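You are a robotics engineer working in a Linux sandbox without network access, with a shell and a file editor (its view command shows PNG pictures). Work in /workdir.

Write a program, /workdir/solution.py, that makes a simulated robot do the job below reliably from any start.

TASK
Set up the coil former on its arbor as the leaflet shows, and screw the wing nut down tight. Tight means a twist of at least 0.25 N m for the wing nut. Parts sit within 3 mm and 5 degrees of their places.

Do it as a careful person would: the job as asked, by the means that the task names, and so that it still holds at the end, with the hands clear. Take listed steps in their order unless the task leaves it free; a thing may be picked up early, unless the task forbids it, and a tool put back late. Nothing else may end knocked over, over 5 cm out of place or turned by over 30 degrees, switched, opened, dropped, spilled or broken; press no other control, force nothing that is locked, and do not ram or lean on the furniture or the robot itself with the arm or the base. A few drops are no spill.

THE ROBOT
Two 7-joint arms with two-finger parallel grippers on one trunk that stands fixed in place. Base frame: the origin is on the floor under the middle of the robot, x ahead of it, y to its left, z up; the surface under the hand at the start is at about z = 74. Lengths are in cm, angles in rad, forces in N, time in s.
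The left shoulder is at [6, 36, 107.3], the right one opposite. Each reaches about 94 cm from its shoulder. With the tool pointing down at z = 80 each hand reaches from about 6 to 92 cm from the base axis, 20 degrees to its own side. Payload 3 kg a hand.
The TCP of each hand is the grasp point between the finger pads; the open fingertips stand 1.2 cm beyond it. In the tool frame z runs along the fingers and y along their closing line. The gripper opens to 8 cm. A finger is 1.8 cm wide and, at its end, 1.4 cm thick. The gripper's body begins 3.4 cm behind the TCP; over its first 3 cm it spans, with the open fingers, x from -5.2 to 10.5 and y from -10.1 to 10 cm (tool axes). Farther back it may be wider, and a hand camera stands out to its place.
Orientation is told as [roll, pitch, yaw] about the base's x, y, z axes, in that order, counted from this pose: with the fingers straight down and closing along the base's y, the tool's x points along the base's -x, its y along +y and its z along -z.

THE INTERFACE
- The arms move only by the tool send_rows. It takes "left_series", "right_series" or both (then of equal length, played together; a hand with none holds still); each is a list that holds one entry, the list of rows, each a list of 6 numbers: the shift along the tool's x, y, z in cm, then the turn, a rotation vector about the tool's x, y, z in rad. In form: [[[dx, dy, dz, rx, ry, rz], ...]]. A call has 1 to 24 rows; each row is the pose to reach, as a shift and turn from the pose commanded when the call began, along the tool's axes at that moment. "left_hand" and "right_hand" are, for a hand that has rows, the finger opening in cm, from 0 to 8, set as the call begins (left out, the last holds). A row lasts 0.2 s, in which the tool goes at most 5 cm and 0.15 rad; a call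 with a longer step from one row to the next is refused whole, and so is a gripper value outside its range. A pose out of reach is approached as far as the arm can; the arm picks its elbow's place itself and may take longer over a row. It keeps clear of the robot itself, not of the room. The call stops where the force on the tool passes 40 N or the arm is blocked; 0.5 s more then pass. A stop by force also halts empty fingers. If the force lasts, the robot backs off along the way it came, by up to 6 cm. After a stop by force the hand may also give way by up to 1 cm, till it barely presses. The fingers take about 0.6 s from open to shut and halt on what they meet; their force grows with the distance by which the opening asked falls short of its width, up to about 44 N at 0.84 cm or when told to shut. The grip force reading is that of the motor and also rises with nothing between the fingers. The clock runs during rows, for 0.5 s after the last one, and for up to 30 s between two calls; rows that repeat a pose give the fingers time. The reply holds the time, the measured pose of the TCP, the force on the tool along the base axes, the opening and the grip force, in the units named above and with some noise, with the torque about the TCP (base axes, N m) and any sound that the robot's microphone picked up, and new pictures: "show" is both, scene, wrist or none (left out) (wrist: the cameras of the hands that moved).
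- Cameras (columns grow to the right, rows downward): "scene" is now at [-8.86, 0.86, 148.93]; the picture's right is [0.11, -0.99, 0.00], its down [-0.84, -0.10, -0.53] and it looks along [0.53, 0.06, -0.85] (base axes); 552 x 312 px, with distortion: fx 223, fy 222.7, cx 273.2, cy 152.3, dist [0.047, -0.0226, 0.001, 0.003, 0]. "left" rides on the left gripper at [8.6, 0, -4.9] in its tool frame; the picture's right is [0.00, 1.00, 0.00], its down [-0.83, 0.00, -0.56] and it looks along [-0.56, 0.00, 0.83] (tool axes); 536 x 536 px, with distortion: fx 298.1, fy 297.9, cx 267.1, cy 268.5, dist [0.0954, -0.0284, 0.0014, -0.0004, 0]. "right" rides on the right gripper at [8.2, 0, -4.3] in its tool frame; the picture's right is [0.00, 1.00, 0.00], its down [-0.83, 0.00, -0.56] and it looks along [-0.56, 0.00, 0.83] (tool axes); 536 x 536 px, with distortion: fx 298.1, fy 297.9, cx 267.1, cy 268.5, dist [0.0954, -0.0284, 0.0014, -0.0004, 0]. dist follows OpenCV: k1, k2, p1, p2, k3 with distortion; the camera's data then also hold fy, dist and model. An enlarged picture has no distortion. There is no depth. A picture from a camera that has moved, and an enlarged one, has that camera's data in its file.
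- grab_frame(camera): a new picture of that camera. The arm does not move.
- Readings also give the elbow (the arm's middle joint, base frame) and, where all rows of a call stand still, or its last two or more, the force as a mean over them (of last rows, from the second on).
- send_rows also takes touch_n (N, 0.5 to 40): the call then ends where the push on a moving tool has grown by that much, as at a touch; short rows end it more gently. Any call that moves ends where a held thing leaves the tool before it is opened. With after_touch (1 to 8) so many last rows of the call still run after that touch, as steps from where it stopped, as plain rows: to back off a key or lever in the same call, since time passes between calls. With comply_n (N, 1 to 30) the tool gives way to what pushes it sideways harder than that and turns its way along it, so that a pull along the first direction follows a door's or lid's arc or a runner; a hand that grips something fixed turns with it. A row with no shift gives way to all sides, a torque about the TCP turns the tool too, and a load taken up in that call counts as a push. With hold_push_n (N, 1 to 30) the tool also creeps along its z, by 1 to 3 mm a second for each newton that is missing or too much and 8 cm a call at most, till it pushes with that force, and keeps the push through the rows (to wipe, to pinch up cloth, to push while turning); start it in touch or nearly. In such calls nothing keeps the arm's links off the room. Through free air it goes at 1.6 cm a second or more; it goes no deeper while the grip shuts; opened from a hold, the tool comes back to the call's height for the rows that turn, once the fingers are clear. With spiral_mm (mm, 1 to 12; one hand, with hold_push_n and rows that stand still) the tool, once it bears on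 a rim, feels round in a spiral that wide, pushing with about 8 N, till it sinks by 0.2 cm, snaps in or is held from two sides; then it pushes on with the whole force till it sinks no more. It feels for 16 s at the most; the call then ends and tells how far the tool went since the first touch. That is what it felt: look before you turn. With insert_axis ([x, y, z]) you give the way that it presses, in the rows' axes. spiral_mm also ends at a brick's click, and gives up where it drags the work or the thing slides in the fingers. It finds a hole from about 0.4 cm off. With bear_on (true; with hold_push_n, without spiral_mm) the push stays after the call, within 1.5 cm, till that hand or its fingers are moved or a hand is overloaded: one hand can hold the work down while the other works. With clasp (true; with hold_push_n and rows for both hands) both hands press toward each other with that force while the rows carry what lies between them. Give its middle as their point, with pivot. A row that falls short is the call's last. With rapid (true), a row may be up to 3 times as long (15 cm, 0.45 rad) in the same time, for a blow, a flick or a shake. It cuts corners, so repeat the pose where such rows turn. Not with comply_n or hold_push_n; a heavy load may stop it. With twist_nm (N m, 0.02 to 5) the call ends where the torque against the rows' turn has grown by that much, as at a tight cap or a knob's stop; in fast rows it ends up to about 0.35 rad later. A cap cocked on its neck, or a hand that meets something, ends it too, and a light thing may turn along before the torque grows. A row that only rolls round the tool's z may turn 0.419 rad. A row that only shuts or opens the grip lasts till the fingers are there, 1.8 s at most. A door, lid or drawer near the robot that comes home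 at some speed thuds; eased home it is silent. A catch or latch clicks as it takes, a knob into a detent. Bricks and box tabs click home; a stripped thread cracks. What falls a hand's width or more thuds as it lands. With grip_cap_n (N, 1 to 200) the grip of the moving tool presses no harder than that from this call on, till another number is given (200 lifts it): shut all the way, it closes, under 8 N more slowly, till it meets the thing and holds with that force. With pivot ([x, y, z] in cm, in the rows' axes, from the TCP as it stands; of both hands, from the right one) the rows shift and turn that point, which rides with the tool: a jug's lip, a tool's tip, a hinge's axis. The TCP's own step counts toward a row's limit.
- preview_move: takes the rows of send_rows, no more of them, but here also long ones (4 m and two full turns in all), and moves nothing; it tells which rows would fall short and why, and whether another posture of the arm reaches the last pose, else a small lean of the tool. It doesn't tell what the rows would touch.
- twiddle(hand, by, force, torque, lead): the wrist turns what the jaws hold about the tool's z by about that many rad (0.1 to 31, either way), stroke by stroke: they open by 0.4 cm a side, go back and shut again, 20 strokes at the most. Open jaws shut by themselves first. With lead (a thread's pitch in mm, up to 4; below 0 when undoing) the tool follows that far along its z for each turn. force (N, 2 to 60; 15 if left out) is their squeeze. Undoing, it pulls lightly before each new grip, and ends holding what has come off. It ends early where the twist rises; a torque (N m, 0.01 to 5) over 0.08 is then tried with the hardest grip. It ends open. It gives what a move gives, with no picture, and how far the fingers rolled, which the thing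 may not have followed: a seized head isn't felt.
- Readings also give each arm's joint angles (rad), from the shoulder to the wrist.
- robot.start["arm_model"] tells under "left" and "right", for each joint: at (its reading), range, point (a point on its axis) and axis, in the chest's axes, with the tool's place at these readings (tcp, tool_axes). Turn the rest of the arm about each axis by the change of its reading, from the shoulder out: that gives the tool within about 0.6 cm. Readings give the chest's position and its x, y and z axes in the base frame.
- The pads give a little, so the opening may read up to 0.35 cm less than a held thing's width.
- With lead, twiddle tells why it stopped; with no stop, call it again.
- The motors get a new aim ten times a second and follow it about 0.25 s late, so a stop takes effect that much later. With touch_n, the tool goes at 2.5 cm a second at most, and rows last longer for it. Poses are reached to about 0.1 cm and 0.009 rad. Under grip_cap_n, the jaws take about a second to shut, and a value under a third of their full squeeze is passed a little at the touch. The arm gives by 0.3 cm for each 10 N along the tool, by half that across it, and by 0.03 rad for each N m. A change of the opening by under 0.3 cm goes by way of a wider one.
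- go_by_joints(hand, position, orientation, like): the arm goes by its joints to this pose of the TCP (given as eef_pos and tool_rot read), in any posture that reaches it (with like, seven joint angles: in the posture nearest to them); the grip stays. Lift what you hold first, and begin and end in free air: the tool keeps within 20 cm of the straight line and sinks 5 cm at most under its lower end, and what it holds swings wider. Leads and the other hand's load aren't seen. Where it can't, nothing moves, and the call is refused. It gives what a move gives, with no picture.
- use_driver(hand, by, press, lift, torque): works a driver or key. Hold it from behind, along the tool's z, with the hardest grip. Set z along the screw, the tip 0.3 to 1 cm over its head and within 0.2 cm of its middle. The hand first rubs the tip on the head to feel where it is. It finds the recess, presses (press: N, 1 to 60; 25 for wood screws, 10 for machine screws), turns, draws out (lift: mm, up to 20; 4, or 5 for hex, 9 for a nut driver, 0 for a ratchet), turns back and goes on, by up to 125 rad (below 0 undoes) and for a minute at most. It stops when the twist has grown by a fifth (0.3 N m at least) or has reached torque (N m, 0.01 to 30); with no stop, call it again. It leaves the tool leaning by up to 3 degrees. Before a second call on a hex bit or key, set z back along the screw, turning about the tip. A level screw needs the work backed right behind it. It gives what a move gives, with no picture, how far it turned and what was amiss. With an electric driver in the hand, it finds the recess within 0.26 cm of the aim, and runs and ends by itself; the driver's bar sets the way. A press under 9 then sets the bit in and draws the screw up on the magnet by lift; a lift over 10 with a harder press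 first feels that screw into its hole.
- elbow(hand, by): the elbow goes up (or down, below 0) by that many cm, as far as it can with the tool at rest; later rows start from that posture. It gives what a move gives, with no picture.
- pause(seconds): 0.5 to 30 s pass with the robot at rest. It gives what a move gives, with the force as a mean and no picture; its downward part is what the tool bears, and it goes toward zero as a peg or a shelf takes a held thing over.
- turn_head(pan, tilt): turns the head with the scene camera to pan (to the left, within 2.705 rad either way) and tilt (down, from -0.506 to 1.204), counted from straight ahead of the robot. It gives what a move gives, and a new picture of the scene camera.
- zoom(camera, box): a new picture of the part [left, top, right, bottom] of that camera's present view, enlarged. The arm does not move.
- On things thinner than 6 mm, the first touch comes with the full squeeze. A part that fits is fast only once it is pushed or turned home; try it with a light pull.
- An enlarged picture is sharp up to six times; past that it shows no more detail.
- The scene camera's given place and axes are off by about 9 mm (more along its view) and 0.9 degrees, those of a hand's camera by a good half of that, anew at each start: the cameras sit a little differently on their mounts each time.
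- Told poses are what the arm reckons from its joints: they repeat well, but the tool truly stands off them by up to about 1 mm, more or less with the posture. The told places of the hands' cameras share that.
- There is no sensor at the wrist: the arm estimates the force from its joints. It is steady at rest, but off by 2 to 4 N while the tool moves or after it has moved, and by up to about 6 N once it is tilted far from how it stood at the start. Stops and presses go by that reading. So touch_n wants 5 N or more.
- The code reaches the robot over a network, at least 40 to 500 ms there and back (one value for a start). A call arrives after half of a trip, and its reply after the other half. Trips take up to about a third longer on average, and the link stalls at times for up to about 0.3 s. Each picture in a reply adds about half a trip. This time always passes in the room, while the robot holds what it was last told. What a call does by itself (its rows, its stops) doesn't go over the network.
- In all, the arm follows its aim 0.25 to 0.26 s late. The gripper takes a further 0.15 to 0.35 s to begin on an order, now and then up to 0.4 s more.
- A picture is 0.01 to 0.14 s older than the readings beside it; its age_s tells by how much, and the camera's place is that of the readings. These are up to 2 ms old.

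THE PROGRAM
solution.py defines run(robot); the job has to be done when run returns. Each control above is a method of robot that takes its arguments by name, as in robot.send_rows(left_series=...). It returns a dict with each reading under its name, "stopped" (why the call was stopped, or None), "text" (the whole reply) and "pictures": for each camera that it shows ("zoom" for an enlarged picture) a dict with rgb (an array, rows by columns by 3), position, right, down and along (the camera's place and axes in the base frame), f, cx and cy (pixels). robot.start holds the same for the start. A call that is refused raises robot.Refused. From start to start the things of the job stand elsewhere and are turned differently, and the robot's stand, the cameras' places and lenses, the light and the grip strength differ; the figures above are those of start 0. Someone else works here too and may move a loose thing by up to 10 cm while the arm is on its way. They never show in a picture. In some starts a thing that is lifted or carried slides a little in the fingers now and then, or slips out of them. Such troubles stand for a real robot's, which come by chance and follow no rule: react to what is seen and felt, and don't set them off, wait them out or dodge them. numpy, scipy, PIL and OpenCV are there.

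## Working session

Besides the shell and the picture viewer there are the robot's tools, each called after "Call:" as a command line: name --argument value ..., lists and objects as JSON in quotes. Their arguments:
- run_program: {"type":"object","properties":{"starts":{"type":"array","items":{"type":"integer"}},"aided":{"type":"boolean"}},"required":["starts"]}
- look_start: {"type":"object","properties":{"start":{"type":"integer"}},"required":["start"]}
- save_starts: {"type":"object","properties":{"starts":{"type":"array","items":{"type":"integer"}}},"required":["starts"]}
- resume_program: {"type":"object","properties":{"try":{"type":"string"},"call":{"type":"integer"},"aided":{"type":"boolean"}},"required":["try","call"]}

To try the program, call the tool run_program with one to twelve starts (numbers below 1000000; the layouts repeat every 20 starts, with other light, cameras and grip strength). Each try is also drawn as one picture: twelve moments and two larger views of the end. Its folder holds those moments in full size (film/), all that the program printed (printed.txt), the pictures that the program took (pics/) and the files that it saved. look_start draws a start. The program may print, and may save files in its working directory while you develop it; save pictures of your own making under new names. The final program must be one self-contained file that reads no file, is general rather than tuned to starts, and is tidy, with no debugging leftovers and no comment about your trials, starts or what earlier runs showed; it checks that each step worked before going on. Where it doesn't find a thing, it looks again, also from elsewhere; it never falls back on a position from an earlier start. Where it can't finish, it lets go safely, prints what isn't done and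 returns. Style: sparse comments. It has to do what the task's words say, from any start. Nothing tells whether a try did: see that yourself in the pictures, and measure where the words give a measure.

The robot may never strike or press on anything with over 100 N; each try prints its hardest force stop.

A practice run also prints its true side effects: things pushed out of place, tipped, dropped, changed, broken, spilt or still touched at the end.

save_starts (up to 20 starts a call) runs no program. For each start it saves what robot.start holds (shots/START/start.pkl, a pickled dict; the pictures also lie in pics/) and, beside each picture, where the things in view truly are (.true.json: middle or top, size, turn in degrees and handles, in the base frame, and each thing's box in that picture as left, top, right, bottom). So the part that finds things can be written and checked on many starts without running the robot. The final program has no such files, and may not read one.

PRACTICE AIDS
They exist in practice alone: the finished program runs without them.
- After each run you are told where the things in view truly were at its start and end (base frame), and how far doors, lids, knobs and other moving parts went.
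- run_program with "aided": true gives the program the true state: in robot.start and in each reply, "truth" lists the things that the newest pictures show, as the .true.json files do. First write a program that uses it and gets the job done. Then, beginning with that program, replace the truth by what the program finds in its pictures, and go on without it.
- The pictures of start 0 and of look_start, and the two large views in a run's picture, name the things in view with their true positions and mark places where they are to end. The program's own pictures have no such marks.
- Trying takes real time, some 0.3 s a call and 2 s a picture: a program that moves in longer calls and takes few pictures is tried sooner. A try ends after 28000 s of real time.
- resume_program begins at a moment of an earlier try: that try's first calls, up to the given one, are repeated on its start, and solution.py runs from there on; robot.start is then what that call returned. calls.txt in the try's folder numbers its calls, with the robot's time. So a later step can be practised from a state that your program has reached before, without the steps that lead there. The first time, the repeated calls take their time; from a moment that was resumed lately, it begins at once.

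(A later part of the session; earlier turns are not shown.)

```bash
cd /workdir; cat src/c_arm.py
```

```text
# ---------------------------------------------------------------- arms

PALM = [box(-2, 2, -9.6, 9.6, -4.4, -3.4), box(-2.6, 2.6, -10.1, 10.1, -7, -4.4),
        box(-3.2, 3.2, -10.4, 10.4, -10.5, -7), box(-5.4, -3.2, -1.5, 1.5, -8.7, -4.2),
        box(2.5, 8, -0.6, 0.6, -10.5, -7), disc(9.2, -16, -10.5), box(-7.5, 0, -7.5, 0, -16, -10.5, 2.5),
        disc(12, -31, -16)]
FINGERTIP, PALM_GAP = 1.2, 3.15
AT_EASE = [-0.46, -0.76, 0.0, 2.62, 0.0, 1.28, -0.46]


def fingers(opening):
    w = opening / 2
    steps = [(0.9, 1.4, -0.8, FINGERTIP), (1.0, 1.9, -1.6, -0.8), (1.05, 2.5, -3.6, -1.6)]
    return [box(-x, x, *sorted((s * w, s * (w + thick))), z0, z1) for s in (1, -1) for x, thick, z0, z1 in steps]


def corners(solids):
    return np.vstack([solid.outline(z) for solid in solids for z in (solid.bottom, solid.top)])


@functools.lru_cache(maxsize=None)
def hand(opening, x, z):
    """The solids of a hand whose camera is at x and z, the corners of its body and those of its fingers."""
    body = PALM + [box(x - 1.7, x + 2.4, -1.7, 1.7, z - 4, z + 0.4)]
    return body + fingers(opening), corners(body), corners(fingers(opening))


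def tool(place, yaw, pitch=0.0, roll=0.0):
    return frame(place, spin(0, 0, yaw) @ spin(0, pitch, 0) @ spin(roll, 0, 0) @ DOWN)


class Trouble(Exception):
    """A step that did not work out."""


class Arm:
    """One arm with its camera. Its pose is kept in step with the place that the camera's pictures tell."""

    def __init__(self, robot, side):
        self.robot, self.side = robot, side
        self.sign = 1 if side == "left" else -1
        self.shoulder = np.array([6.0, 36.0 * self.sign, 107.3])
        self.note(robot.start)
        self.lens = View(robot.start["pictures"][side])
        self.mount = inv(self.reading) @ self.lens.told
        self.fix, self.offset = np.zeros(6), np.zeros(3)
        self.arbor = self.bench = None
        self.parked = False

    def note(self, reply):
        def read(name):
            return np.array(reply[f"{self.side}_{name}"], float)

        self.reading = tool(read("eef_pos"), *read("tool_rot")[::-1])
        self.torque, self.opening = read("ft_torque"), float(read("grip_width"))
        self.wound = abs(read("joint angles")[2]) > 1.2

    @property
    def pose(self):
        return shifted(self.reading, *self.offset)

    @property
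    def camera(self):
        return self.mount @ frame(self.fix[:3], spin(*self.fix[3:]))

    def refit_mount(self, readings, views):
        """Parts the camera's told place on the hand from the offset that stays with the room."""
        A = np.vstack([np.c_[T[:3, :3], np.eye(3)] for T in readings] + [np.c_[np.zeros((3, 3)), 0.2 * np.eye(3)]])
        b = np.concatenate([view.told[:3, 3] - T[:3, 3] for T, view in zip(readings, views)] + [np.zeros(3)])
        self.mount[:3, 3], self.offset = np.linalg.lstsq(A, b, rcond=None)[0].reshape(2, 3)

    def midway(self, place):
        """The yaw at which the last joint is in the middle of its range."""
        x, y, _ = place - self.shoulder
        return np.arctan2(y, x) - self.sign * np.pi / 4

    def angles(self, T):
        R = T[:3, :3] @ DOWN
        middle = self.midway(T[:3, 3])
        return np.array([middle + wrap(yaw_of(R) - middle), -np.arcsin(R[2, 0]), np.arctan2(R[2, 1], R[2, 2])])

    def strain(self, T):
        """Under 1 where a pose is within the reach of the arm and the turn of its wrist."""
        wrist = T[:3, 3] - 20.7 * T[:3, 2] - self.shoulder
        out = np.hypot(np.linalg.norm(wrist[:2]) - 8.8, wrist[2])
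        return max(abs(self.angles(T)[0] - self.midway(T[:3, 3])) / 2.65, (out / 70.5) ** 3, 22 / out)

    def rows(self, poses):
        steps = [inv(self.pose) @ T for T in poses]
        return [[float(v) for v in (*T[:3, 3], *spin_of(T[:3, :3]))] for T in steps]

    def send(self, rows, opening=None, **options):
        """Runs rows. Gives why they were stopped, or None."""
        if opening is not None:
            options[self.side + "_hand"] = float(opening)
        reply = self.robot.send_rows(**{self.side + "_series": [rows]}, **options)
        self.note(reply)
        self.parked = False
        return reply["stopped"]

    def line(self, start, goal, step, turn=0.13):
        a, b = self.angles(start), self.angles(goal)
        shift = goal[:3, 3] - start[:3, 3]
        n = int(max(np.linalg.norm(shift) / step, np.linalg.norm(b - a) / turn)) + 1
        return [tool(start[:3, 3] + shift * k / n, *(a + (b - a) * k / n)) for k in range(1, n + 1)]

    def follow(self, poses, opening=None, **options):
        for k in range(0, len(poses), 22):
            rows = self.rows(poses[k:k + 22])
            stopped = self.send(rows + rows[-1:], opening, **options)
            if stopped:
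                return stopped

    def go(self, goal, step=4.0, opening=None, **options):
        return self.follow(self.line(self.pose, goal, step), opening, **options)

    def twist(self, angle, step, pitch=0.0, **options):
        """Turns clockwise as seen from above, sinking as a thread of that pitch would."""
        angles = np.linspace(0, angle, min(24, int(abs(angle) / step) + 1) + 1)[1:]
        return self.send([[0.0, 0.0, float(pitch * a / (2 * np.pi)), 0.0, 0.0, float(a)] for a in angles], **options)

    def line_up(self, goal):
        """The aim moves in steps of about a millimetre: asks again till the nearest one is taken."""
        for _ in range(5):
            miss = inv(self.pose) @ goal
            shift, turn = miss[:3, 3], spin_of(miss[:3, :3])
            shift, turn = shift * (np.abs(shift) > (0.055, 0.055, 0.15)), turn * (np.abs(turn) > 0.008)
            if not shift.any() and not turn.any():
                return
            self.go(self.pose @ frame(shift, spin(*turn)), 0.5)

    def lift(self, by, step=3.0, **options):
        return self.go(shifted(self.pose, 0, 0, by), step, **options)

    def rise(self, height, step=3.0):
        return self.lift(height - self.pose[2, 3], step) if self.pose[2, 3] < height - 0.3 else None

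    def arrive(self, goal, stopped):
        miss = inv(goal) @ self.pose
        if stopped or np.linalg.norm(miss[:3, 3]) > 1.0 or np.linalg.norm(spin_of(miss[:3, :3])) > 0.08:
            raise Trouble(f"the {self.side} hand did not get to its place ({stopped or 'out of reach'})")

    def travel(self, goal, over, opening=None):
        """Goes to a pose in free air, crossing no lower than `over`."""
        above = shifted(goal, 0, 0, max(0.0, over - goal[2, 3]))
        stopped = self.rise(over) or self.go(above, opening=opening)
        if not stopped and above[2, 3] > goal[2, 3] + 0.1:
            stopped = self.go(goal, 2.5)
        self.arrive(goal, stopped)

    def reaches(self, *poses):
        """Asks the robot whether it can go through these poses."""
        chain = [self.pose, *poses]
        path = [T for a, b in zip(chain, chain[1:]) for T in self.line(a, b, 40, 1.2)]
        try:
            return "fall short" not in self.robot.preview_move(**{self.side + "_series": [self.rows(path)]})["text"]
        except self.robot.Refused:
            return True

    def grip(self, opening, cap=200, rows=4):
        self.send([[0.0] * 6] * rows, opening, grip_cap_n=cap)
        return self.opening

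    def mean_twist(self):
        twists = []
        for _ in range(3):
            self.note(self.robot.pause(seconds=0.5))
            twists.append(self.torque[2])
        return np.mean(twists)

    def park(self):
        """Draws the hand aside, and unwinds an arm whose shoulder has wound itself up."""
        if not self.parked:
            place = [35.0, 50.0 * self.sign, BENCH + 38]
            self.rise(BENCH + 37)
            self.go(tool(place, 0))
            if self.wound and self.pose[2, 3] > BENCH + 33:
                with contextlib.suppress(self.robot.Refused):
                    self.note(self.robot.go_by_joints(hand=self.side, position=place, orientation=[0, 0, 0], like=AT_EASE))
            self.parked = True

    def viewpoint(self, point, distance, yaw, pitch):
        """The pose from which the hand camera looks straight at a point."""
        R = tool((0, 0, 0), yaw, pitch)[:3, :3]
        return frame(point - R @ (self.camera[:3, 3] + distance * self.camera[:3, 2]), R)

    def view(self, picture, blinds=(), bench=None):
        view = View(picture, self.fix, blinds, bench)
        self.bench = view.bench
        self.offset = (view.told @ inv(self.mount))[:3, 3] - self.reading[:3, 3]
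        view.blinds.append((Shape("fingers", fingers(self.opening)), self.pose))
        return view

    def snap(self):
        return self.view(self.robot.grab_frame(camera=self.side)["pictures"][self.side])

    def zoom(self, points, margin=1.0, blinds=()):
        """An enlarged picture that holds these points."""
        self.lens.told = self.pose @ self.mount
        self.lens.mount(self.fix)
        pixels = self.lens.project(points)
        low, high, size = pixels.min(axis=0), pixels.max(axis=0), self.lens.size[0]
        half = np.clip((high - low).max() / 2 + margin * self.lens.scale(points.mean(axis=0)), size / 10, size / 2)
        middle = np.clip((low + high) / 2, half, size - half)
        reply = self.robot.zoom(camera=self.side, box=[float(v) for v in (*(middle - half), *(middle + half))])
        return self.view(reply["pictures"]["zoom"], blinds, self.bench)
```

```bash
cd /workdir; cat src/d_job.py
```

```text
# ---------------------------------------------------------------- parts and grasps

OVER = BENCH + 15.5
SEEN = 0.45
TIGHT = 0.6
EMPTY = 1.4
SLIDE = 22
PATIENCE = 16

# How far a fit may stray along and about a part's axes.
LYING, ASKEW, ANY_WAY = (1, 1, 0, 0, 0, 0.3), (0.2, 0.2, 0.05, 0.02, 0.02, 0.05), (1, 1, 1, 0.3, 0.3, 0.3)
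IN_HAND, ON_STUD = (0.7, 0.15, 0.4, 0.03, 0.15, 0.05), (0.06, 0.06, 0.4, 0.04, 0.04, 0.2)
ANY_YAW = np.arange(0, np.pi, np.pi / 26)

# The hand's pitch over the bench is bounded by its camera one way and by its wrist the other.
PITCHES = (-0.45, 0.9)


class Part:
    """A thing with its pose. It is askew unless it lies flat on the bench or on the cheek rest."""

    def __init__(self, shape, pose, askew=False):
        self.shape, self.pose, self.askew = shape, pose, askew

    @property
    def points(self):
        return put(self.pose, self.shape.cloud)

    @property
    def middle(self):
        return put(self.pose, self.shape.middle)

    def gap(self, points):
        return self.shape.distance(put(inv(self.pose), points)).min(initial=9)


class Grasp:
    """`approach` is the open hand in the part's frame, `held` the part in the hand once the fingers have centred it.

    The fingertips reach `cover` past the point that they close on. Without a pitch the hand leans with the part.
    """

    def __init__(self, part, turn, across, cover, shift, aside, pitch):
        shape = part.shape
        height = Wing.TIP if across and shape is NUT else shape.height / 2
        grip = level(0, 0, height, turn + across * np.pi / 2) @ frame((shift, 0, 0))
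        up = (part.pose @ grip)[2, :3]
        self.upright = pitch is None and not across
        self.roll = 0.0
        if pitch is None:
            pitch = 0.0
        else:
            self.roll = np.arcsin(np.clip(up[1], -1, 1))
            grip = grip @ frame(R=spin(0, np.arctan2(up[0], up[2]), 0) @ spin(-self.roll, 0, 0))
        hold = grip @ tool((0, 0, FINGERTIP - cover + 0.5 * abs(pitch)), 0, pitch)
        self.approach, self.held = hold @ frame((0, aside, 0)), inv(hold)
        self.lead_in = grip[:3, 2]
        self.span = (2 * Wing.REACH if shape is NUT else shape.length) if across else shape.width
        skew = abs(np.sin(turn)) * (shape is NUT)
        self.opening = min(8.0, self.span + 1.4 + 2 * abs(aside) + 4 * skew)
        self.cost = (0.5 * abs(aside) + 0.3 * abs(shift) + 2 * abs(pitch) + 0.6 * across + skew - cover
                     + 3 * abs(self.roll) + 6 * abs(righting(shape, self.held)[1]))


def righting(shape, held):
    """The hand's pitch that sets a held part down best, and the tilt that the part is left with."""
    ideal = wrap(np.arctan2(held[0, 2], -held[2, 2]), 2 * np.pi if shape is NUT else np.pi)
    pitch = np.clip(ideal, *PITCHES)
    return pitch, ideal - pitch


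def grasps(part, upright):
    shape = part.shape
    covers = {CHEEK: (0.65, 0.15), LARGE: (0.2,), SMALL: (0.4,), COLLAR: (0.35,), NUT: (0.45,)}[shape]
    turns = {COLLAR: np.arange(0, 3, np.pi / 12), NUT: (0, 0.3, -0.3, 0.6, -0.6)}.get(shape, (0,))
    shifts = {CHEEK: (1, 2.5, 3.3), LARGE: (1, 2, 2.6), SMALL: (1, 2)}.get(shape, (0.55,))[:-1 if upright else None]
    aside = {CHEEK: 0.6, LARGE: 1.2}.get(shape, 1.6)
    pitches = [None] + ([] if upright else [0.22, -0.22, 0.42, -0.42, 0.62, 0.82] + [0.0] * part.askew)
    for flip, pitch in itertools.product((0, np.pi), pitches):
        ways = [(turn, False, cover, shift, side) for turn, cover, shift, side
                in itertools.product(turns, covers, (0, *shifts, *np.negative(shifts)), (0, aside, -aside))
                if not (shape is NUT and turn and side)]
        if not upright:
            ways += [(0, True, cover, 0, 0) for cover in {SMALL: (0.4,), NUT: (0.9, 0.7, 0.48)}.get(shape, ())]
        for turn, *way in ways:
            grasp = Grasp(part, flip + turn, *way, pitch)
            if abs(grasp.roll) < 0.8 and (part.pose @ grasp.approach)[2, 2] < (-0.8 if upright else -0.62):
                yield grasp


# ---------------------------------------------------------------- the workplace

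class Workplace:
    """What is known of the bench, and the ways to look at it."""

    def __init__(self, robot):
        self.robot = robot
        self.left, self.right = self.arms = Arm(robot, "left"), Arm(robot, "right")
        self.arm = self.right
        self.arbor = self.foot = self.overview = self.stage = self.load = None
        self.loose, self.rests = [], []
        self.built = self.setbacks = 0
        self.chance = np.random.default_rng(0)

    def use(self, arm):
        for other in self.arms:
            if other is not arm or other.wound:
                other.park()
        self.arm = arm
        if self.arbor is not None:
            if arm.arbor is None:
                self.calibrate()
            self.arbor = arm.arbor

    def able(self, arm, *poses):
        self.use(arm)
        return arm.reaches(*poses)

    def stack(self, count):
        seated = zip(LEAFLET_ORDER[:count], SEATS)
        return [Part(ARBOR, self.arbor)] + [Part(shape, shifted(self.arbor, 0, 0, seat)) for shape, seat in seated]

    def things(self, step, *but):
        """Everything but some parts, as it will stand at this step."""
        loose = [part for part in self.loose if part not in but and part.shape in LEAFLET_ORDER[step:]]
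        return self.stack(step) + self.rests + loose

    def obstacles(self, step, *but):
        return np.vstack([thing.points for thing in self.things(step, *but)])

    def blinds(self, things):
        return [(thing.shape, thing.pose) for thing in things]

    def height(self, T):
        return T[2, 3] - self.arbor[2, 3]

    def stack_top(self):
        return self.arbor[:3, 3] + (SEATS[self.built] + STUD_TOP) / 2 * UP

    def lying(self, shape):
        return [part for part in self.loose if part.shape is shape]

    def neighbours(self, part):
        """The part itself, then those around it."""
        near = [other for other in self.loose if apart(other.pose, part.pose) < 13]
        return sorted(near, key=lambda other: apart(other.pose, part.pose))

    def missing(self):
        wanted = LEAFLET_ORDER[self.built:]
        return [shape for shape in dict.fromkeys(wanted) if len(self.lying(shape)) < wanted.count(shape)]

    def before_leaflet(self, points):
        _, y, z = put(inv(self.foot), points).T
        return (z * np.sin(LEAFLET_LEAN) - y * np.cos(LEAFLET_LEAN)).min()

    def room(self, arm, T, opening, points):
        """The least gap between the hand and the points, the leaflet or the bench; or any gap under 0.1."""
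        solids, hull, tips = hand(round(opening, 1), *arm.camera[[0, 2], 3].round(1))
        hull, tips = put(T, hull), put(T, tips)
        lowest = tips[:, 2].min()
        gap = min(self.before_leaflet(np.vstack([hull, tips])), hull[:, 2].min() - BENCH, 1 + 5 * (lowest - self.arbor[2, 3]))
        if gap > 0.1:
            P = put(inv(T), points[points[:, 2] > lowest - 0.08])
            P = P[np.hypot(P[:, 0], P[:, 1]) < 13.5]
            for solid in solids:
                gap = min(gap, solid.distance(P).min(initial=9)) if gap > 0.1 else gap
        return gap

    def on_stage(self, points):
        """Whether only bare bench and the things of this job were at these places to begin with."""
        return sample(self.stage, self.overview.project(points))

    def find_arbor(self):
        scene = self.robot.start["pictures"]["scene"]
        aim = scene["position"] + scene["along"] * (BENCH - scene["position"][2]) / scene["along"][2]
        for arm in self.arms:
            arm.rise(BENCH + 37)
        for arm, dx, dy in [(self.right, 4, -5), (self.left, 4, 15), (self.right, 15, -20), (self.right, -10, -10)]:
            self.use(arm)
            arm.travel(tool([min(aim[0] + dx, 62), aim[1] + dy, BENCH + 34], 0, 0.45), BENCH + 34)
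            view = arm.snap()
            for T, _ in proposals(view, ARBOR, view.eye + (3, 0, 0), 36, BENCH, 2):
                T = T @ level(0, 0, 0, np.pi * (T[:2, 1] @ T[:2, 3] < 0))
                T, support = sighting(arm.zoom(put(T, ARBOR.cloud), 2), T)
                if support > SEEN:
                    self.arbor = level(*T[:2, 3], BENCH, yaw_of(T))
                    return self.use(arm)
        raise Trouble("the arbor was not found")

    def calibrate(self):
        arm, middle = self.arm, self.arbor[:3, 3] + 4.5 * UP
        views, sightings, readings = [], [], []
        for turn, pitch in [(-1.5, 0.45), (-0.5, 0.0), (0.5, 0.5), (1.5, 0.0), (1.0, 0.3), (-1.0, 0.15), (0.0, 0.3)]:
            pose = arm.viewpoint(middle, 23, arm.midway(middle) + arm.sign * turn, pitch)
            if arm.strain(pose) > 1 or not arm.reaches(pose):
                continue
            arm.travel(pose, OVER + 2)
            if arm.bench is None:
                arm.snap()
            view = arm.zoom(put(self.arbor, ARBOR.cloud), 1.8)
            T, support = sighting(view, self.arbor)
            if support > SEEN:
                views, sightings, readings = views + [view], sightings + [T], readings + [arm.reading]
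            if len(views) >= 4:
                arbor, fix, support = calibrate(views, sightings, self.arbor)
                if support > SEEN:
                    arm.arbor, arm.fix = arbor, fix
                    return arm.refit_mount(readings, views)
        raise Trouble(f"the {arm.side} camera could not make out the arbor")

    def overviews(self):
        """Pictures of the bench from above, each with the point under it, for as long as a part is missing."""
        for x, y in [(0, -5), (14, -8), (-14, -8), (0, -16), (0, 3)]:
            dx, dy, turn = self.chance.uniform(-1, 1, 3) * (4, 4, 0.7) * (self.setbacks > 2)
            middle = put(self.arbor, np.array([x + dx, y + dy, 0]))
            for arm in sorted(self.arms, key=lambda arm: arm is not self.arm):
                pose = arm.viewpoint(middle, 42, yaw_of(self.arbor) + np.pi / 2 + turn, 0.5)
                if self.missing() and arm.strain(pose) < 1 and self.able(arm, pose):
                    arm.travel(pose, OVER)
                    yield arm.snap(), middle
                    break

    def take_stock(self):
        """Finds the leaflet and the parts as they are laid out, and notes what else stands on the bench."""
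        self.loose, self.foot = [], None
        for view, middle in self.overviews():
            if self.foot is None:
                self.overview, self.foot = view, leaflet_foot(view, self.arbor)
            for shape in self.missing() if self.foot is not None else ():
                self.spot(view, middle, shape)
        if self.foot is None:
            raise Trouble("the leaflet was not found")
        self.rests = [Part(REST, shifted(part.pose, 0, 0, -REST_TOP))
                      for part in self.lying(CHEEK) if self.height(part.pose) > 1]
        own = [silhouette(self.overview, thing.shape, thing.pose, 1.0) for thing in self.things(0)]
        self.stage = cv2.medianBlur(np.uint8(bare(self.overview, 0.15) | np.any(own, axis=0)), 7)

    def spot(self, view, middle, shape):
        height = middle[2] + REST_TOP * (shape is CHEEK)
        for T, _ in proposals(view, shape, middle, 34, height, LEAFLET_ORDER.count(shape) + 3):
            taken = [self.arbor] + [part.pose for part in self.loose]
            in_front = self.before_leaflet(T[None, :3, 3]) > 1
            if shape in self.missing() and in_front and all(apart(T, S) > 2.5 for S in taken):
                guesses = [T @ level(0, 0, 0, yaw) for yaw in (ANY_YAW[::2] if shape is NUT else [0])]
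                if shape is CHEEK:
                    ray = T[:3, 3] - view.eye
                    guesses.append(shifted(T, *(-REST_TOP * ray / ray[2])))
                T, support = best_fit(self.close_up(Part(shape, T), 1.5), shape, guesses, 1.0, LYING)
                if support > SEEN:
                    self.loose.append(Part(shape, T))

    def close_up(self, part, margin):
        return self.arm.zoom(part.points, margin, self.blinds(self.stack(self.built)))

    def confirm(self, part, reach, least=SEEN):
        """Measures a part's place anew. One that is not there is given up as missing."""
        view = self.close_up(part, reach + 0.5)
        T, support = best_fit(view, part.shape, [part.pose], reach, ASKEW if part.askew else LYING)
        if support < least - 0.1 * part.askew or apart(T, part.pose) > 1.5 * reach:
            self.loose.remove(part)
            return False
        part.pose = T
        return True

    def search(self):
        """Finds the missing parts, however they lie."""
        tried = []
        for view, middle in self.overviews():
            if not tried:
                for part in [part for part in self.loose if view.holds(view.project(part.points)).all()]:
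                    self.confirm(part, 0.6)
                green = bare(view, 0.1)
                self.rests = [rest for rest in self.rests if sample(green, view.project(rest.points[None])).mean() < 0.6]
            for shape in self.missing():
                view.blinds += self.blinds(self.things(self.built))
                for point in self.strays(view, middle, shape):
                    fresh = all(other is not shape or np.linalg.norm(point - there) > 1.5 for other, there in tried)
                    if shape in self.missing() and fresh:
                        tried.append((shape, point))
                        self.examine(shape, point)
        for shape in self.missing():
            raise Trouble(f"the {shape.name} was not found")

    def strays(self, view, middle, shape):
        """Points where an overview shows this shape's tint and no known thing; lastly the top of the stack."""
        P = from_above(view, middle, 36, BENCH + 1.5, 0.25)[2]
        near = put(inv(self.arbor), P)
        prior = self.on_stage(P) / (1 + (np.linalg.norm(near, axis=2) / 30) ** 2)
        P[CHEEK.body.aside(near) < 0, 2] = self.stack_top()[2]
        tinted = cv2.GaussianBlur(sample(unexplained(view, shape), view.project(P)) * prior, (0, 0), 1.2 * shape.width)
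        for _ in range(2 + len(LEAFLET_ORDER[self.built:]) // 3):
            k = np.unravel_index(tinted.argmax(), tinted.shape)
            if tinted[k] > 0.05:
                yield P[k]
            tinted[np.linalg.norm(P - P[k], axis=2) < 1.5 + shape.length / 2] = 0
        yield self.stack_top()

    def look_round(self, point, size):
        """Pictures of a point from up to three sides, none of them across the arbor."""
        x, y, _ = point - self.arbor[:3, 3]
        inward = np.arctan2(-y, -x) if np.hypot(x, y) > 3 else yaw_of(self.arbor) + np.pi / 2
        box = point + np.array(list(itertools.product((-size, size), repeat=3))) * (0.7, 0.7, 0.3)
        points = self.obstacles(self.built)
        for arm in sorted(self.arms, key=lambda arm: arm.strain(tool(point + 15 * UP, arm.midway(point))) > 0.8
                          or 0.5 * (arm is not self.arm)):
            self.use(arm)
            poses = [arm.viewpoint(point, 27, inward + turn, 0.05) for turn in (1.5, -1.5, 0, 0.8, -0.8, 2.3, -2.3)]
            poses = (T for T in poses if arm.strain(T) < 0.97 and self.room(arm, T, 8, points) > 1.5 and arm.reaches(T))
            poses = sorted(itertools.islice(poses, 3), key=lambda T: arm.angles(T)[0])
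            if len(poses) > 1:
                for T in poses:
                    arm.travel(T, OVER + 2, 8)
                    yield arm.zoom(box, 0, self.blinds(self.things(self.built)))
                return

    def examine(self, shape, point, guesses=()):
        """Looks for a part at a point from several sides, and takes note of it. Tells whether it is there."""
        views = list(self.look_round(point, shape.length / 2 + 3))
        if not views:
            return False
        core, things = shape.body.ring(shape.height / 2, -0.25)[0], self.things(self.built)

        def possible(T):
            return (min(thing.gap(put(T, core)) for thing in things) > -0.15 and self.before_leaflet(put(T, core)) > -0.5
                    and sum(view.edges(shape, T)[2] for view in views) > 0.7)

        poses = [*guesses, *itertools.islice(filter(possible, hunt(views, shape, point, self.chance)), 5)]
        found = [fit(views, shape, T, ANY_WAY) for T in poses]
        T, support = max((entry for entry in found if possible(entry[0])), key=lambda entry: entry[1], default=(None, 0))
        if support > SEEN:
            self.take_note(shape, T)
        return support > SEEN

    def take_note(self, shape, T):
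        if T[2, 2] < 0 and shape is not NUT:
            T = T @ frame(2 * shape.middle, spin(np.pi, 0, 0))
        floor = REST_TOP * (self.height(T) > 1)
        if self.seated(shape, T, 0.3):
            self.built += 1
        elif tilt_of(T) < 0.1 - shape.length / 200 and abs(self.height(T) - floor) < 0.25:
            self.loose.append(Part(shape, level(*T[:2, 3], self.arbor[2, 3] + floor, yaw_of(T))))
        else:
            self.loose.append(Part(shape, T, True))

    def seated(self, shape, T, slack):
        in_line = shape is COLLAR or abs(wrap(yaw_of(T) - yaw_of(self.arbor), np.pi)) < 0.1
        return (shape is LEAFLET_ORDER[self.built] and shape is not NUT and in_line and apart(T, self.arbor) < 0.3
                and abs(self.height(T) - SEATS[self.built]) < slack and tilt_of(T) < 0.07)

    def on_stud(self, height, yaws):
        """Looks, from where the hand is, for the part of this step on the stud. Gives its pose or None."""
        shape = LEAFLET_ORDER[self.built]
        guesses = [self.arbor @ level(0, 0, height, yaw) for yaw in yaws]
        view = self.arm.zoom(np.vstack([put(T, shape.cloud) for T in guesses]), 1.0, [(ARBOR, self.arbor)])
        T, support = best_fit(view, shape, guesses, 0.1, ON_STUD)
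        return T if support > SEEN else None

    def in_hand(self):
        """Measures anew how the load sits in the fingers."""
        shape, T = self.load.shape, self.arm.pose @ self.load.pose
        view = self.arm.zoom(put(T, shape.cloud), 0.8)
        found = [best_fit(view, shape, [T], 0.1, IN_HAND)]
        if found[0][1] < 0.72:
            yaws = np.arange(-0.6, 0.61, 0.15) if shape is NUT else [0]
            guesses = [self.arm.pose @ frame(R=spin(0, tilt, 0) @ spin(0, 0, yaw)) @ self.load.pose
                       for tilt in np.arange(-0.4, 0.41, 0.1) for yaw in yaws]
            found.append(best_fit(view, shape, guesses, 1.2, IN_HAND))
        T, support = max(found, key=lambda entry: entry[1])
        if support < SEEN:
            raise Trouble(f"the {shape.name} does not sit in the fingers as it should")
        self.load.pose = inv(self.arm.pose) @ T
```

```bash
cd /workdir; cat src/e_job.py
```

```text
# ---------------------------------------------------------------- the job

class Job(Workplace):
    """The steps of the job, and the ways to get a part back that has slipped or been moved."""

    # planning

    def seat(self, arm):
        """The arbor's pose, end for end if that spares the wrist."""
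        return min((self.arbor @ level(0, 0, 0, yaw) for yaw in (0, np.pi)),
                   key=lambda S: abs(wrap(yaw_of(S) - arm.midway(S[:3, 3]))))

    def plans(self, part, step, to_fit, *gone):
        """Ways to take a part at this step (with to_fit, on to the arbor), the best first: arm, path, grasp."""
        points, queue = self.obstacles(step, part, *gone), []
        reach = {arm: arm.strain(self.seat(arm) @ tool((0, 0, PIN_TOP), 0)) * to_fit for arm in self.arms}
        for k, (arm, grasp) in enumerate(itertools.product(self.arms, grasps(part, to_fit))):
            T = part.pose @ grasp.approach
            strain = max(arm.strain(T), arm.strain(shifted(T, 0, 0, 14)), reach[arm])
            if strain < 1:
                whim = self.chance.uniform(0, 0.4 * np.clip(self.setbacks - 1, 0, 4))
                cost = grasp.cost + max(strain, 4 * strain - 2.55) + 0.4 * (arm is not self.arm) + whim
                heapq.heappush(queue, (cost, k, False, arm, grasp))
        while queue:
            cost, k, checked, arm, grasp = heapq.heappop(queue)
            T = part.pose @ grasp.approach
            if checked:
                yield arm, [T], grasp
                continue
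            room = self.room(arm, T, grasp.opening, points)
            if room > 0.35 and all(self.room(arm, shifted(T, 0, 0, z), grasp.opening, points) > 0.35 for z in (3, 6)):
                heapq.heappush(queue, (cost + 2 * max(0, 1 - room), k, True, arm, grasp))

    def free_spots(self, part):
        """Places of bare bench in front of the arbor, the nearest first."""
        points = self.obstacles(self.built)
        around = corners([disc(d, 0, 0) for d in np.arange(2, part.shape.length + 9, 2)])
        spots = [self.arbor @ level(x, y, 0, 0) for x in range(-24, 25, 3) for y in range(-6, -25, -3)]
        gaps = [np.linalg.norm(points[:, :2] - spot[:2, 3], axis=1).min() - part.shape.length / 2 for spot in spots]
        for spot, gap in sorted(zip(spots, gaps), key=lambda entry: apart(entry[0], part.pose) - 3 * min(entry[1], 4)):
            if gap > 1 and apart(spot, self.arbor) > 12 and self.on_stage(put(spot, around)[None]).mean() > 0.95:
                yield spot

    def set_downs(self):
        """Poses in which the hand sets its load down as near upright as it can, each with the part as it should lie."""
        arm, shape, held = self.arm, self.load.shape, self.load.pose
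        pitch, tilt = righting(shape, held)
        if shape is NUT and abs(tilt) > 0.6:
            pitch = np.clip(pitch + tilt - np.copysign(np.pi / 2, tilt), *PITCHES)
        lows = np.vstack([put(held, shape.cloud), corners(fingers(arm.opening))])
        points, step = self.obstacles(self.built), LEAFLET_ORDER.index(shape, self.built)
        spots = itertools.islice(self.free_spots(Part(shape, arm.pose @ held)), 25)
        yaws = arm.angles(arm.pose)[0] + np.pi / 4 * np.array([0, 1, -1, 2, -2, 3, -3, 4])
        for share, spot, yaw in itertools.product((1, 0.9, 0.8, 0.65), spots, yaws):
            T = tool((0, 0, 0), yaw, share * pitch)
            T[:3, 3] = spot[:3, 3] - np.r_[put(T @ held, shape.middle)[:2], put(T, lows)[:, 2].min() - 0.1]
            flat = Part(shape, level(*spot[:3, 3], yaw_of(T @ held)))
            if arm.strain(T) < 0.9 and self.room(arm, T, 8, points) > 0.5 and any(self.plans(flat, step, True)):
                yield T, flat

    def outlook(self, part, points):
        """By cm of a part's shift over the bench: the toll for passing there, and that from there into the open."""
        flat = level(*part.middle[:2], self.arbor[2, 3], yaw_of(part.pose))
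        shifts = np.dstack(np.meshgrid(np.arange(-SLIDE, SLIDE + 1), np.arange(-SLIDE, SLIDE + 1), 0, indexing="ij"))
        places, P = flat[:3, 3] + shifts, put(inv(flat), points[points[:, 2] < BENCH + 2][::3])
        gap = np.array([part.shape.body.aside(P - row[:, None]).min(axis=1) for row in shifts @ flat[:3, :3]])
        front = -put(inv(self.foot), places)[..., 1]
        gap = np.minimum(gap, front - np.ptp(part.points @ self.foot[:3, 1]) / 2) - (part.shape is NUT)
        out = np.linalg.norm(places - self.arbor[:3, 3], axis=2)
        known = np.mean([self.on_stage(places + P) for P in (part.points - part.middle)[::13] * (1.3, 1.3, 0)], axis=0)
        toll = 1 + 4 * np.maximum(-gap, 0) + 20 * (1 - known) * (out > 21)
        ahead = toll + 3 * (np.maximum(2.8 - gap, 0) + np.maximum(13 - out, 0) + np.maximum(9 - front, 0))
        for k in range(2 * SLIDE):
            step = cv2.getStructuringElement(cv2.MORPH_CROSS if k % 2 else cv2.MORPH_RECT, (3, 3))
            ahead = np.minimum(ahead, cv2.erode(ahead, step) + toll)
        return toll, ahead

    def contacts(self, part, heading):
        """Where a fingertip may start to move a part: the point, whether it presses on top, and how well it serves."""
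        P, side, floor = part.points - part.middle, np.cross(UP, heading), self.arbor[2, 3] - part.middle[2]
        top, steep = P[:, 2].max(), abs(part.pose[2, 2]) < 0.5
        for z, share in itertools.product((floor + 0.2, floor + 1.25, max(top - 0.8, floor + 0.6)), (0, 0.3, -0.3)):
            aside = share * np.ptp(P @ side)
            met = P[(P[:, 2] > z + 0.2) & (np.abs(P @ side - aside) < 0.7)]
            if len(met):
                topples = steep * (z > 0) * abs(heading @ part.pose[:3, 2])
                start = part.middle + aside * side + ((met @ heading).min() - 1.9) * heading + z * UP
                yield start, False, 5 * topples - 10 * abs(share) - 0.5 * (z - floor)
        if part.shape is not NUT and tilt_of(part.pose) < 0.6:
            merit = -4 if part.shape.tint is WOOD else 1
            for x, y in itertools.product(part.shape.length * np.array([0, 0.18, -0.18, 0.36, -0.36]), (0, 1, -1)):
                start = np.array([x, y * (part.shape.width / 2 - 0.8), part.shape.height])
                if part.shape.body.aside(start) < -0.4:
                    yield put(part.pose, start) + 1.7 * tilt_of(part.pose) * UP, True, merit - 0.2 * abs(x) - 0.5 * abs(y)

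    def shoves(self, part):
        """Ways to slide a part toward the open with a fingertip, the best first: arm, path, opening, pressing."""
        points, queue = self.obstacles(self.built, part), []
        toll, ahead = self.outlook(part, points)
        around = np.vstack([points, part.points])
        for angle in yaw_of(self.arbor) + np.arange(16) * np.pi / 8:
            steps = np.outer(np.arange(11), (np.cos(angle), np.sin(angle), 0))
            cells = tuple(steps[:, :2].round().astype(int).T + SLIDE)
            gains = ahead[SLIDE, SLIDE] - ahead[cells] - 0.5 * (np.cumsum(toll[cells]) - toll[SLIDE, SLIDE])
            gains[:3] = -99
            for start, pressing, merit in self.contacts(part, steps[1]):
                for yaw, pitch, roll, finger in self.chance.uniform((0, -0.45, -0.5, -1.5), (7, 0.9, 0.5, 1.5), (300, 4)):
                    finger = 0 if pressing else 4.7 * round(finger)
                    roll *= 0.2 if finger else abs(2 * roll)
                    worth = gains + merit - abs(pitch) - 2 * abs(roll) - abs(np.sin(2 * (yaw - angle))) * (not pressing)
                    if worth.max() > -2:
                        queue.append((-worth.max(), len(queue), worth, steps, start, pressing, finger, (yaw, pitch, roll)))
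        heapq.heapify(queue)
        while queue:
            _, k, worth, *way = heapq.heappop(queue)
            if worth is None:
                yield way
                continue
            steps, start, pressing, finger, angles = way
            T, opening = tool(start, *angles) @ frame((0, finger, -FINGERTIP)), 8 * bool(finger)
            T = shifted(T, 0, 0, np.abs(T[2, :2]) @ (0.9, 0.7 if finger else 1.4))
            if all(self.room(self.arm, shifted(T, 0, 0, z), opening, points if pressing else around) > 0.3 for z in (0, 3, 6)):
                arm = min(self.arms, key=lambda arm: max(arm.strain(T), 0.8) + 0.05 * (arm is not self.arm))
                path = [shifted(T, *step) for step in steps[:worth.argmax() + 1]]
                path = list(itertools.takewhile(lambda S: arm.strain(S) < 0.97 and self.room(arm, S, opening, points) > 0.3, path))
                if worth[:len(path)].max(initial=-9) > -2:
                    heapq.heappush(queue, (-worth[:len(path)].max(), k, None, arm, path, opening, pressing))

    def feasible(self, ways):
        """The first way that its arm can follow, or None. An arm that keeps falling short is passed over."""
        misses = []
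        for arm, path, *rest in itertools.islice(ways, 200):
            if misses.count(arm) < 5:
                if self.able(arm, shifted(path[0], 0, 0, 14), path[0], path[-1]):
                    return arm, path, *rest
                misses.append(arm)

    def way_out(self, part):
        """The shift that takes a part out from under the stack."""
        points = np.vstack([thing.points for thing in self.stack(self.built)])
        away = unit((part.middle - self.arbor[:3, 3]) * (1, 1, 0)) * (part.middle[2] < BENCH + FLANGE)
        for out in range(6):
            if all(part.gap(points - out * away - z * UP) > -0.1 for z in np.arange(0.8, 9, 0.4)):
                break
        return out * away

    # handling

    def pick(self, part, to_fit):
        """Takes a part. Tells whether there was a way to."""
        way = self.feasible(self.plans(part, self.built, to_fit))
        if way is None:
            return False
        arm, (T,), grasp = way
        arm.travel(shifted(T, 0, 0, 7), OVER, grasp.opening)
        if not self.confirm(part, 1.0):
            raise Trouble(f"the {part.shape.name} is not where it was")
        T = part.pose @ grasp.approach
        if self.room(arm, T, grasp.opening, self.obstacles(self.built, part)) < 0.15:
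            raise Trouble(f"there is no room to take the {part.shape.name}")
        near = shifted(T, *(2 * part.pose[:3, :3] @ grasp.lead_in))
        arm.go(shifted(near, 0, 0, 3), 1.5)
        way = arm.line(arm.pose, near, 0.5) + arm.line(near, T, 0.5)
        if arm.follow(way, touch_n=9) and arm.pose[2, 3] > T[2, 3] + 0.3:
            self.loose.remove(part)
            raise Trouble(f"the hand met something over the {part.shape.name}")
        if not part.askew and not self.confirm(part, 0.5, SEEN - 0.18):
            raise Trouble(f"the {part.shape.name} is not where it was")
        self.loose.remove(part)
        if abs(arm.grip(0) - grasp.span + 0.1) > 0.4:
            arm.grip(grasp.opening)
            raise Trouble(f"the fingers missed the {part.shape.name}")
        self.load, out = Part(part.shape, grasp.held), self.way_out(part)
        if out.any():
            arm.go(shifted(arm.pose, *(out + 0.2 * UP)), 0.5, touch_n=15)
        return True

    def carry(self, goal):
        """Takes the load to a pose, no higher above the bench than the things on the way ask for."""
        arm, shape = self.arm, self.load.shape
        points = self.obstacles(self.built)

        def lowest(T):
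            near = apart(T, self.arbor) < 6 + shape.length / 2 and apart(goal, self.arbor) < 3
            for z in np.arange(goal[2, 3] if near else BENCH + 3, OVER + 3, 0.5):
                S = shifted(T, 0, 0, z - T[2, 3])
                load = Part(shape, S @ self.load.pose)
                if (load.gap(points) > 0.9 and load.points[:, 2].min() > BENCH + 1.5
                        and (near or self.room(arm, S, arm.opening, points) > 1.2)):
                    return z
            return OVER + 3

        way = [arm.pose, *arm.line(arm.pose, goal, 3.0)]
        heights = np.maximum([lowest(T) for T in way], np.r_[arm.pose[2, 3], np.zeros(len(way) - 2), goal[2, 3]])
        heights = np.minimum(np.maximum.accumulate(heights), np.maximum.accumulate(heights[::-1])[::-1])
        marks = [arm.pose]
        for k, z in enumerate(np.maximum(heights[:-1], heights[1:])):
            marks += [shifted(T, 0, 0, z - T[2, 3]) for T in way[k:k + 2]]
        legs = [(a, b) for a, b in zip(marks, marks[1:] + [goal]) if np.abs(a - b).max() > 1e-6]
        stopped = arm.follow([T for a, b in legs for T in arm.line(a, b, 3.1, 0.14)])
        if arm.opening < EMPTY:
            raise Trouble(f"the {shape.name} slipped out of the fingers")
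        arm.arrive(goal, stopped)

    def release(self):
        self.arm.grip(min(8.0, self.arm.opening + 1.2))
        self.load = None
        self.arm.rise(OVER, 2.0)

    def lay_down(self):
        """Sets the load on bare bench and looks how it has come to lie."""
        arm = self.arm
        for T, flat in self.set_downs():
            if arm.reaches(T, shifted(T, 0, 0, 13)):
                self.carry(shifted(T, 0, 0, 1.5))
                arm.go(T, 0.3, touch_n=7)
                self.release()
                return self.examine(flat.shape, flat.middle, [flat.pose])
        raise Trouble(f"there is no free place for the {self.load.shape.name}")

    def nudge(self, part):
        """Slides a part that cannot be grasped. Tells whether there was a way to."""
        way = self.feasible(self.shoves(part))
        if way is None:
            return False
        arm, path, opening, pressing = way
        shift = path[-1][:3, 3] - path[0][:3, 3]
        arm.travel(shifted(path[0], 0, 0, 11), OVER, opening)
        self.loose.remove(part)
        if arm.go(shifted(path[0], 0, 0, 1.0 * pressing), 0.5, touch_n=9):
            raise Trouble(f"the hand met something by the {part.shape.name}")
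        if pressing:
            arm.lift(-2.2, 0.25, touch_n=7)
            arm.go(shifted(arm.pose, *shift), 0.46, hold_push_n=6, insert_axis=(-arm.pose[2, :3]).tolist())
        else:
            arm.go(path[-1], 0.46, touch_n=12)
            arm.go(shifted(arm.pose, *(-0.4 * unit(shift))), 0.5)
        arm.rise(OVER, 2.0)
        return True

    def relocate(self, part):
        """Moves a part to where it can be taken, or a neighbour that bars the hand. Tells whether there was a way to."""
        barring = (other for other in self.neighbours(part)[1:] if any(self.plans(part, self.built, False, other)))
        if self.pick(part, False) or any(self.pick(other, False) for other in barring):
            self.lay_down()
            return True
        return self.nudge(part)

    def in_the_way(self, due):
        """The parts to move before the one that is due: those askew, then those that the fingers could not get at."""
        for part in sorted(self.loose, key=lambda part: (not part.askew, -part.middle[2] * part.askew)):
            step = LEAFLET_ORDER.index(part.shape, self.built)
            if part.askew and part is not due:
                yield part
            elif (part.askew or self.height(part.pose) < 1) and not any(self.plans(part, step, True)):
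                yield part
            elif part.askew:
                return

    # building

    def bring_over(self, seat, aside):
        """Holds the load level just over the stud."""
        self.carry(shifted(seat, 0, 0, STUD_TOP + 1.2) @ inv(self.load.pose))
        self.in_hand()
        if self.load.shape in (COLLAR, NUT):
            seat = level(*seat[:3, 3], yaw_of(self.arm.pose @ self.load.pose))
        goal = seat @ level(*aside[:2], STUD_TOP + 0.6, aside[2]) @ inv(self.load.pose)
        if self.arm.go(goal, 0.5, touch_n=15):
            raise Trouble(f"the {self.load.shape.name} met something over the stud")
        self.arm.line_up(goal)

    def nearest_seat(self, low, high):
        """The load's pose at the arbor's foot that asks the least turn of a hand between these turns of the wrist."""
        arm, middle = self.arm, self.arm.midway(self.arbor[:3, 3])
        now, ahead = arm.angles(arm.pose)[0], yaw_of(arm.pose @ self.load.pose) - arm.angles(arm.pose)[0]
        if self.load.shape in (COLLAR, NUT):
            return level(*self.arbor[:3, 3], np.clip(now, middle + low, middle + high) + ahead)
        yaws = [middle + wrap(yaw_of(self.arbor) + flip - ahead - middle) for flip in (0, np.pi)]
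        yaws = [yaw for yaw in yaws if low < yaw - middle < high]
        return level(*self.arbor[:3, 3], min(yaws, key=lambda yaw: abs(yaw - now)) + ahead)

    def slip_on(self):
        """Lowers the load over stud and pins as far as the hand can follow, and lets it slide home."""
        arm, shape = self.arm, self.load.shape
        for aside in [(0, 0, 0), (0, 0, 0), (0.15, 0, 0), (-0.15, 0, 0), (0, 0.15, 0.03), (0, -0.15, -0.03)]:
            self.bring_over(self.nearest_seat(-2.0, 2.0), aside)
            start = self.height(arm.pose @ self.load.pose)
            end = max(SEATS[self.built] + 0.05, start - self.height(arm.pose) + STUD_TOP - PALM_GAP)
            arm.lift(end - start, 0.3, touch_n=18)
            if arm.opening < EMPTY or self.height(arm.pose @ self.load.pose) < max(end + 0.35, PIN_TOP - 1.0):
                return self.release()
        raise Trouble(f"the {shape.name} would not go on the arbor")

    def check_step(self):
        """Counts the step as done only if its part is seen in its seat."""
        shape, seat = LEAFLET_ORDER[self.built], SEATS[self.built]
        self.arm.grip(8, rows=2)
        T = self.on_stud(seat, [0])
        if T is not None and self.seated(shape, T, 0.2):
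            self.built += 1
        else:
            self.examine(shape, self.stack_top(), [shifted(self.arbor, 0, 0, seat)])

    def start_nut(self):
        """Sets the nut on the stud and gives it its first turn under a light push."""
        arm, middle = self.arm, self.arm.midway(self.arbor[:3, 3])
        for aside in [(0, 0, 0), (0, 0, 0), (0.15, 0, 0), (-0.15, 0, 0), (0, 0.15, 0), (0, -0.15, 0)]:
            self.bring_over(self.nearest_seat(-0.2, 2.0), aside)
            arm.lift(THREAD_TOP - 0.3 - self.height(arm.pose @ self.load.pose), 0.15, touch_n=9)
            if arm.opening < EMPTY:
                raise Trouble("the wing nut slipped out of the fingers")
            if self.height(arm.pose @ self.load.pose) < STUD_TOP:
                self.load = None
                return arm.twist(min(3.5, arm.angles(arm.pose)[0] - middle + 2.3), 0.25, hold_push_n=4, twist_nm=0.3)
        raise Trouble("the wing nut would not go on the stud")

    def screw_down(self, height):
        """Turns the nut by half turns, gripping it anew where it is seen, till it bears on the collar."""
        arm, middle, seat = self.arm, self.arm.midway(self.arbor[:3, 3]), SEATS[-1]
        heights = []
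        while len(heights) < 5 or heights[-5] > heights[-1] + 0.12:
            arm.grip(6.5)
            nut = self.on_stud(height, ANY_YAW)
            if nut is None:
                raise Trouble("the wing nut is not on the stud")
            height, yaw = self.height(nut), middle + 1 + wrap(yaw_of(nut) - middle - 1, np.pi)
            heights.append(height)
            arm.twist(arm.angles(arm.pose)[0] - yaw, 0.3)
            arm.line_up(tool([*nut[:2, 3], self.arbor[2, 3] + max(height, seat) + 1.5], yaw))
            if abs(arm.grip(0) - NUT.width) > 0.4:
                raise Trouble("the fingers missed the wing nut")
            push = {"hold_push_n": 4} if height > THREAD_TOP - 0.05 else {"pitch": THREAD_PITCH}
            if arm.twist(yaw - middle + np.pi / 2, 0.25 if height > seat + 0.25 else 0.13, twist_nm=0.3, **push):
                if height > seat + 0.4:
                    arm.twist(-min(1.5, middle + 2.6 - arm.angles(arm.pose)[0]), 0.15, THREAD_PITCH)
                elif self.tighten():
                    self.built += 1
                    return
        raise Trouble("the wing nut does not run down")

    def tighten(self):
        """Turns on in small steps. Tells whether the twist that goes when the fingers let go was enough."""
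        arm = self.arm
        for _ in range(40):
            if arm.torque[2] > TIGHT + 0.15:
                break
            arm.twist(0.02, 0.008)
        twist = arm.mean_twist()
        arm.grip(6.5)
        twist -= arm.mean_twist()
        print(f"The wing nut took a twist of {twist:.2f} N m.")
        return twist > TIGHT - 0.15

    def advance(self):
        """Fits the next part, or first moves one that lies askew or out of the fingers' reach."""
        shape = LEAFLET_ORDER[self.built]
        parts = sorted(self.lying(shape), key=lambda part: (not part.askew, apart(part.pose, self.arbor)))
        first = parts[0]
        if shape is NUT and apart(first.pose, self.arbor) < 0.3 and tilt_of(first.pose) < 0.15:
            self.loose.remove(first)
            self.use(min(self.arms, key=lambda arm: np.linalg.norm(arm.shoulder - first.middle)))
            self.arm.travel(self.seat(self.arm) @ tool((0, 0, self.height(first.pose) + 2.5), 0), OVER, 6.5)
            return self.screw_down(self.height(first.pose))
        if any(self.relocate(part) for part in self.in_the_way(first)):
            return
        if not any(self.pick(part, True) for part in ([first] if first.askew else parts)):
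            if any(self.relocate(part) for part in self.neighbours(first)[:3]):
                return
            raise Trouble(f"the {shape.name} is out of reach")
        if shape is NUT:
            self.start_nut()
            self.screw_down(THREAD_TOP)
        else:
            self.slip_on()
            self.check_step()

    def free_hand(self):
        """Lays down what the hand still carries, or lets go of what is fixed, and draws back."""
        if self.load is not None and self.arm.grip(0) > EMPTY:
            self.lay_down()
        elif self.arm.opening < 3:
            self.arm.grip(self.arm.opening + 1.2)
        self.load = None
        self.arm.rise(OVER, 2.0)

    def get_bearings(self):
        self.free_hand()
        if self.arbor is None:
            self.find_arbor()
        if self.stage is None:
            for arm in self.arms:
                self.use(arm)
            self.take_stock()
        self.search()

    def build(self):
        troubled = True
        while self.built < len(LEAFLET_ORDER) and self.setbacks < PATIENCE:
            step = self.built
            try:
                if troubled or self.missing():
                    self.get_bearings()
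                    troubled = False
                if self.built == step:
                    self.advance()
            except (Trouble, self.robot.Refused) as trouble:
                print(f"Trouble: {trouble}.")
                self.setbacks += troubled
                troubled = True
            self.setbacks = 0 if self.built > step else self.setbacks + 1

    def withdraw(self):
        """Leaves both hands empty and clear of the work."""
        try:
            self.free_hand()
        except (Trouble, self.robot.Refused):
            self.arm.lift(BENCH + 1.5 - self.arm.pose[2, 3], 0.5, touch_n=7)
            self.release()
        for arm in self.arms:
            arm.park()


def run(robot):
    job = Job(robot)
    try:
        job.build()
    finally:
        job.withdraw()
    left = [shape.name for shape in LEAFLET_ORDER[job.built:]]
    print("Not done: " + ", ".join(left) + "." if left else "Done: the former is built and the wing nut is tight.")
```

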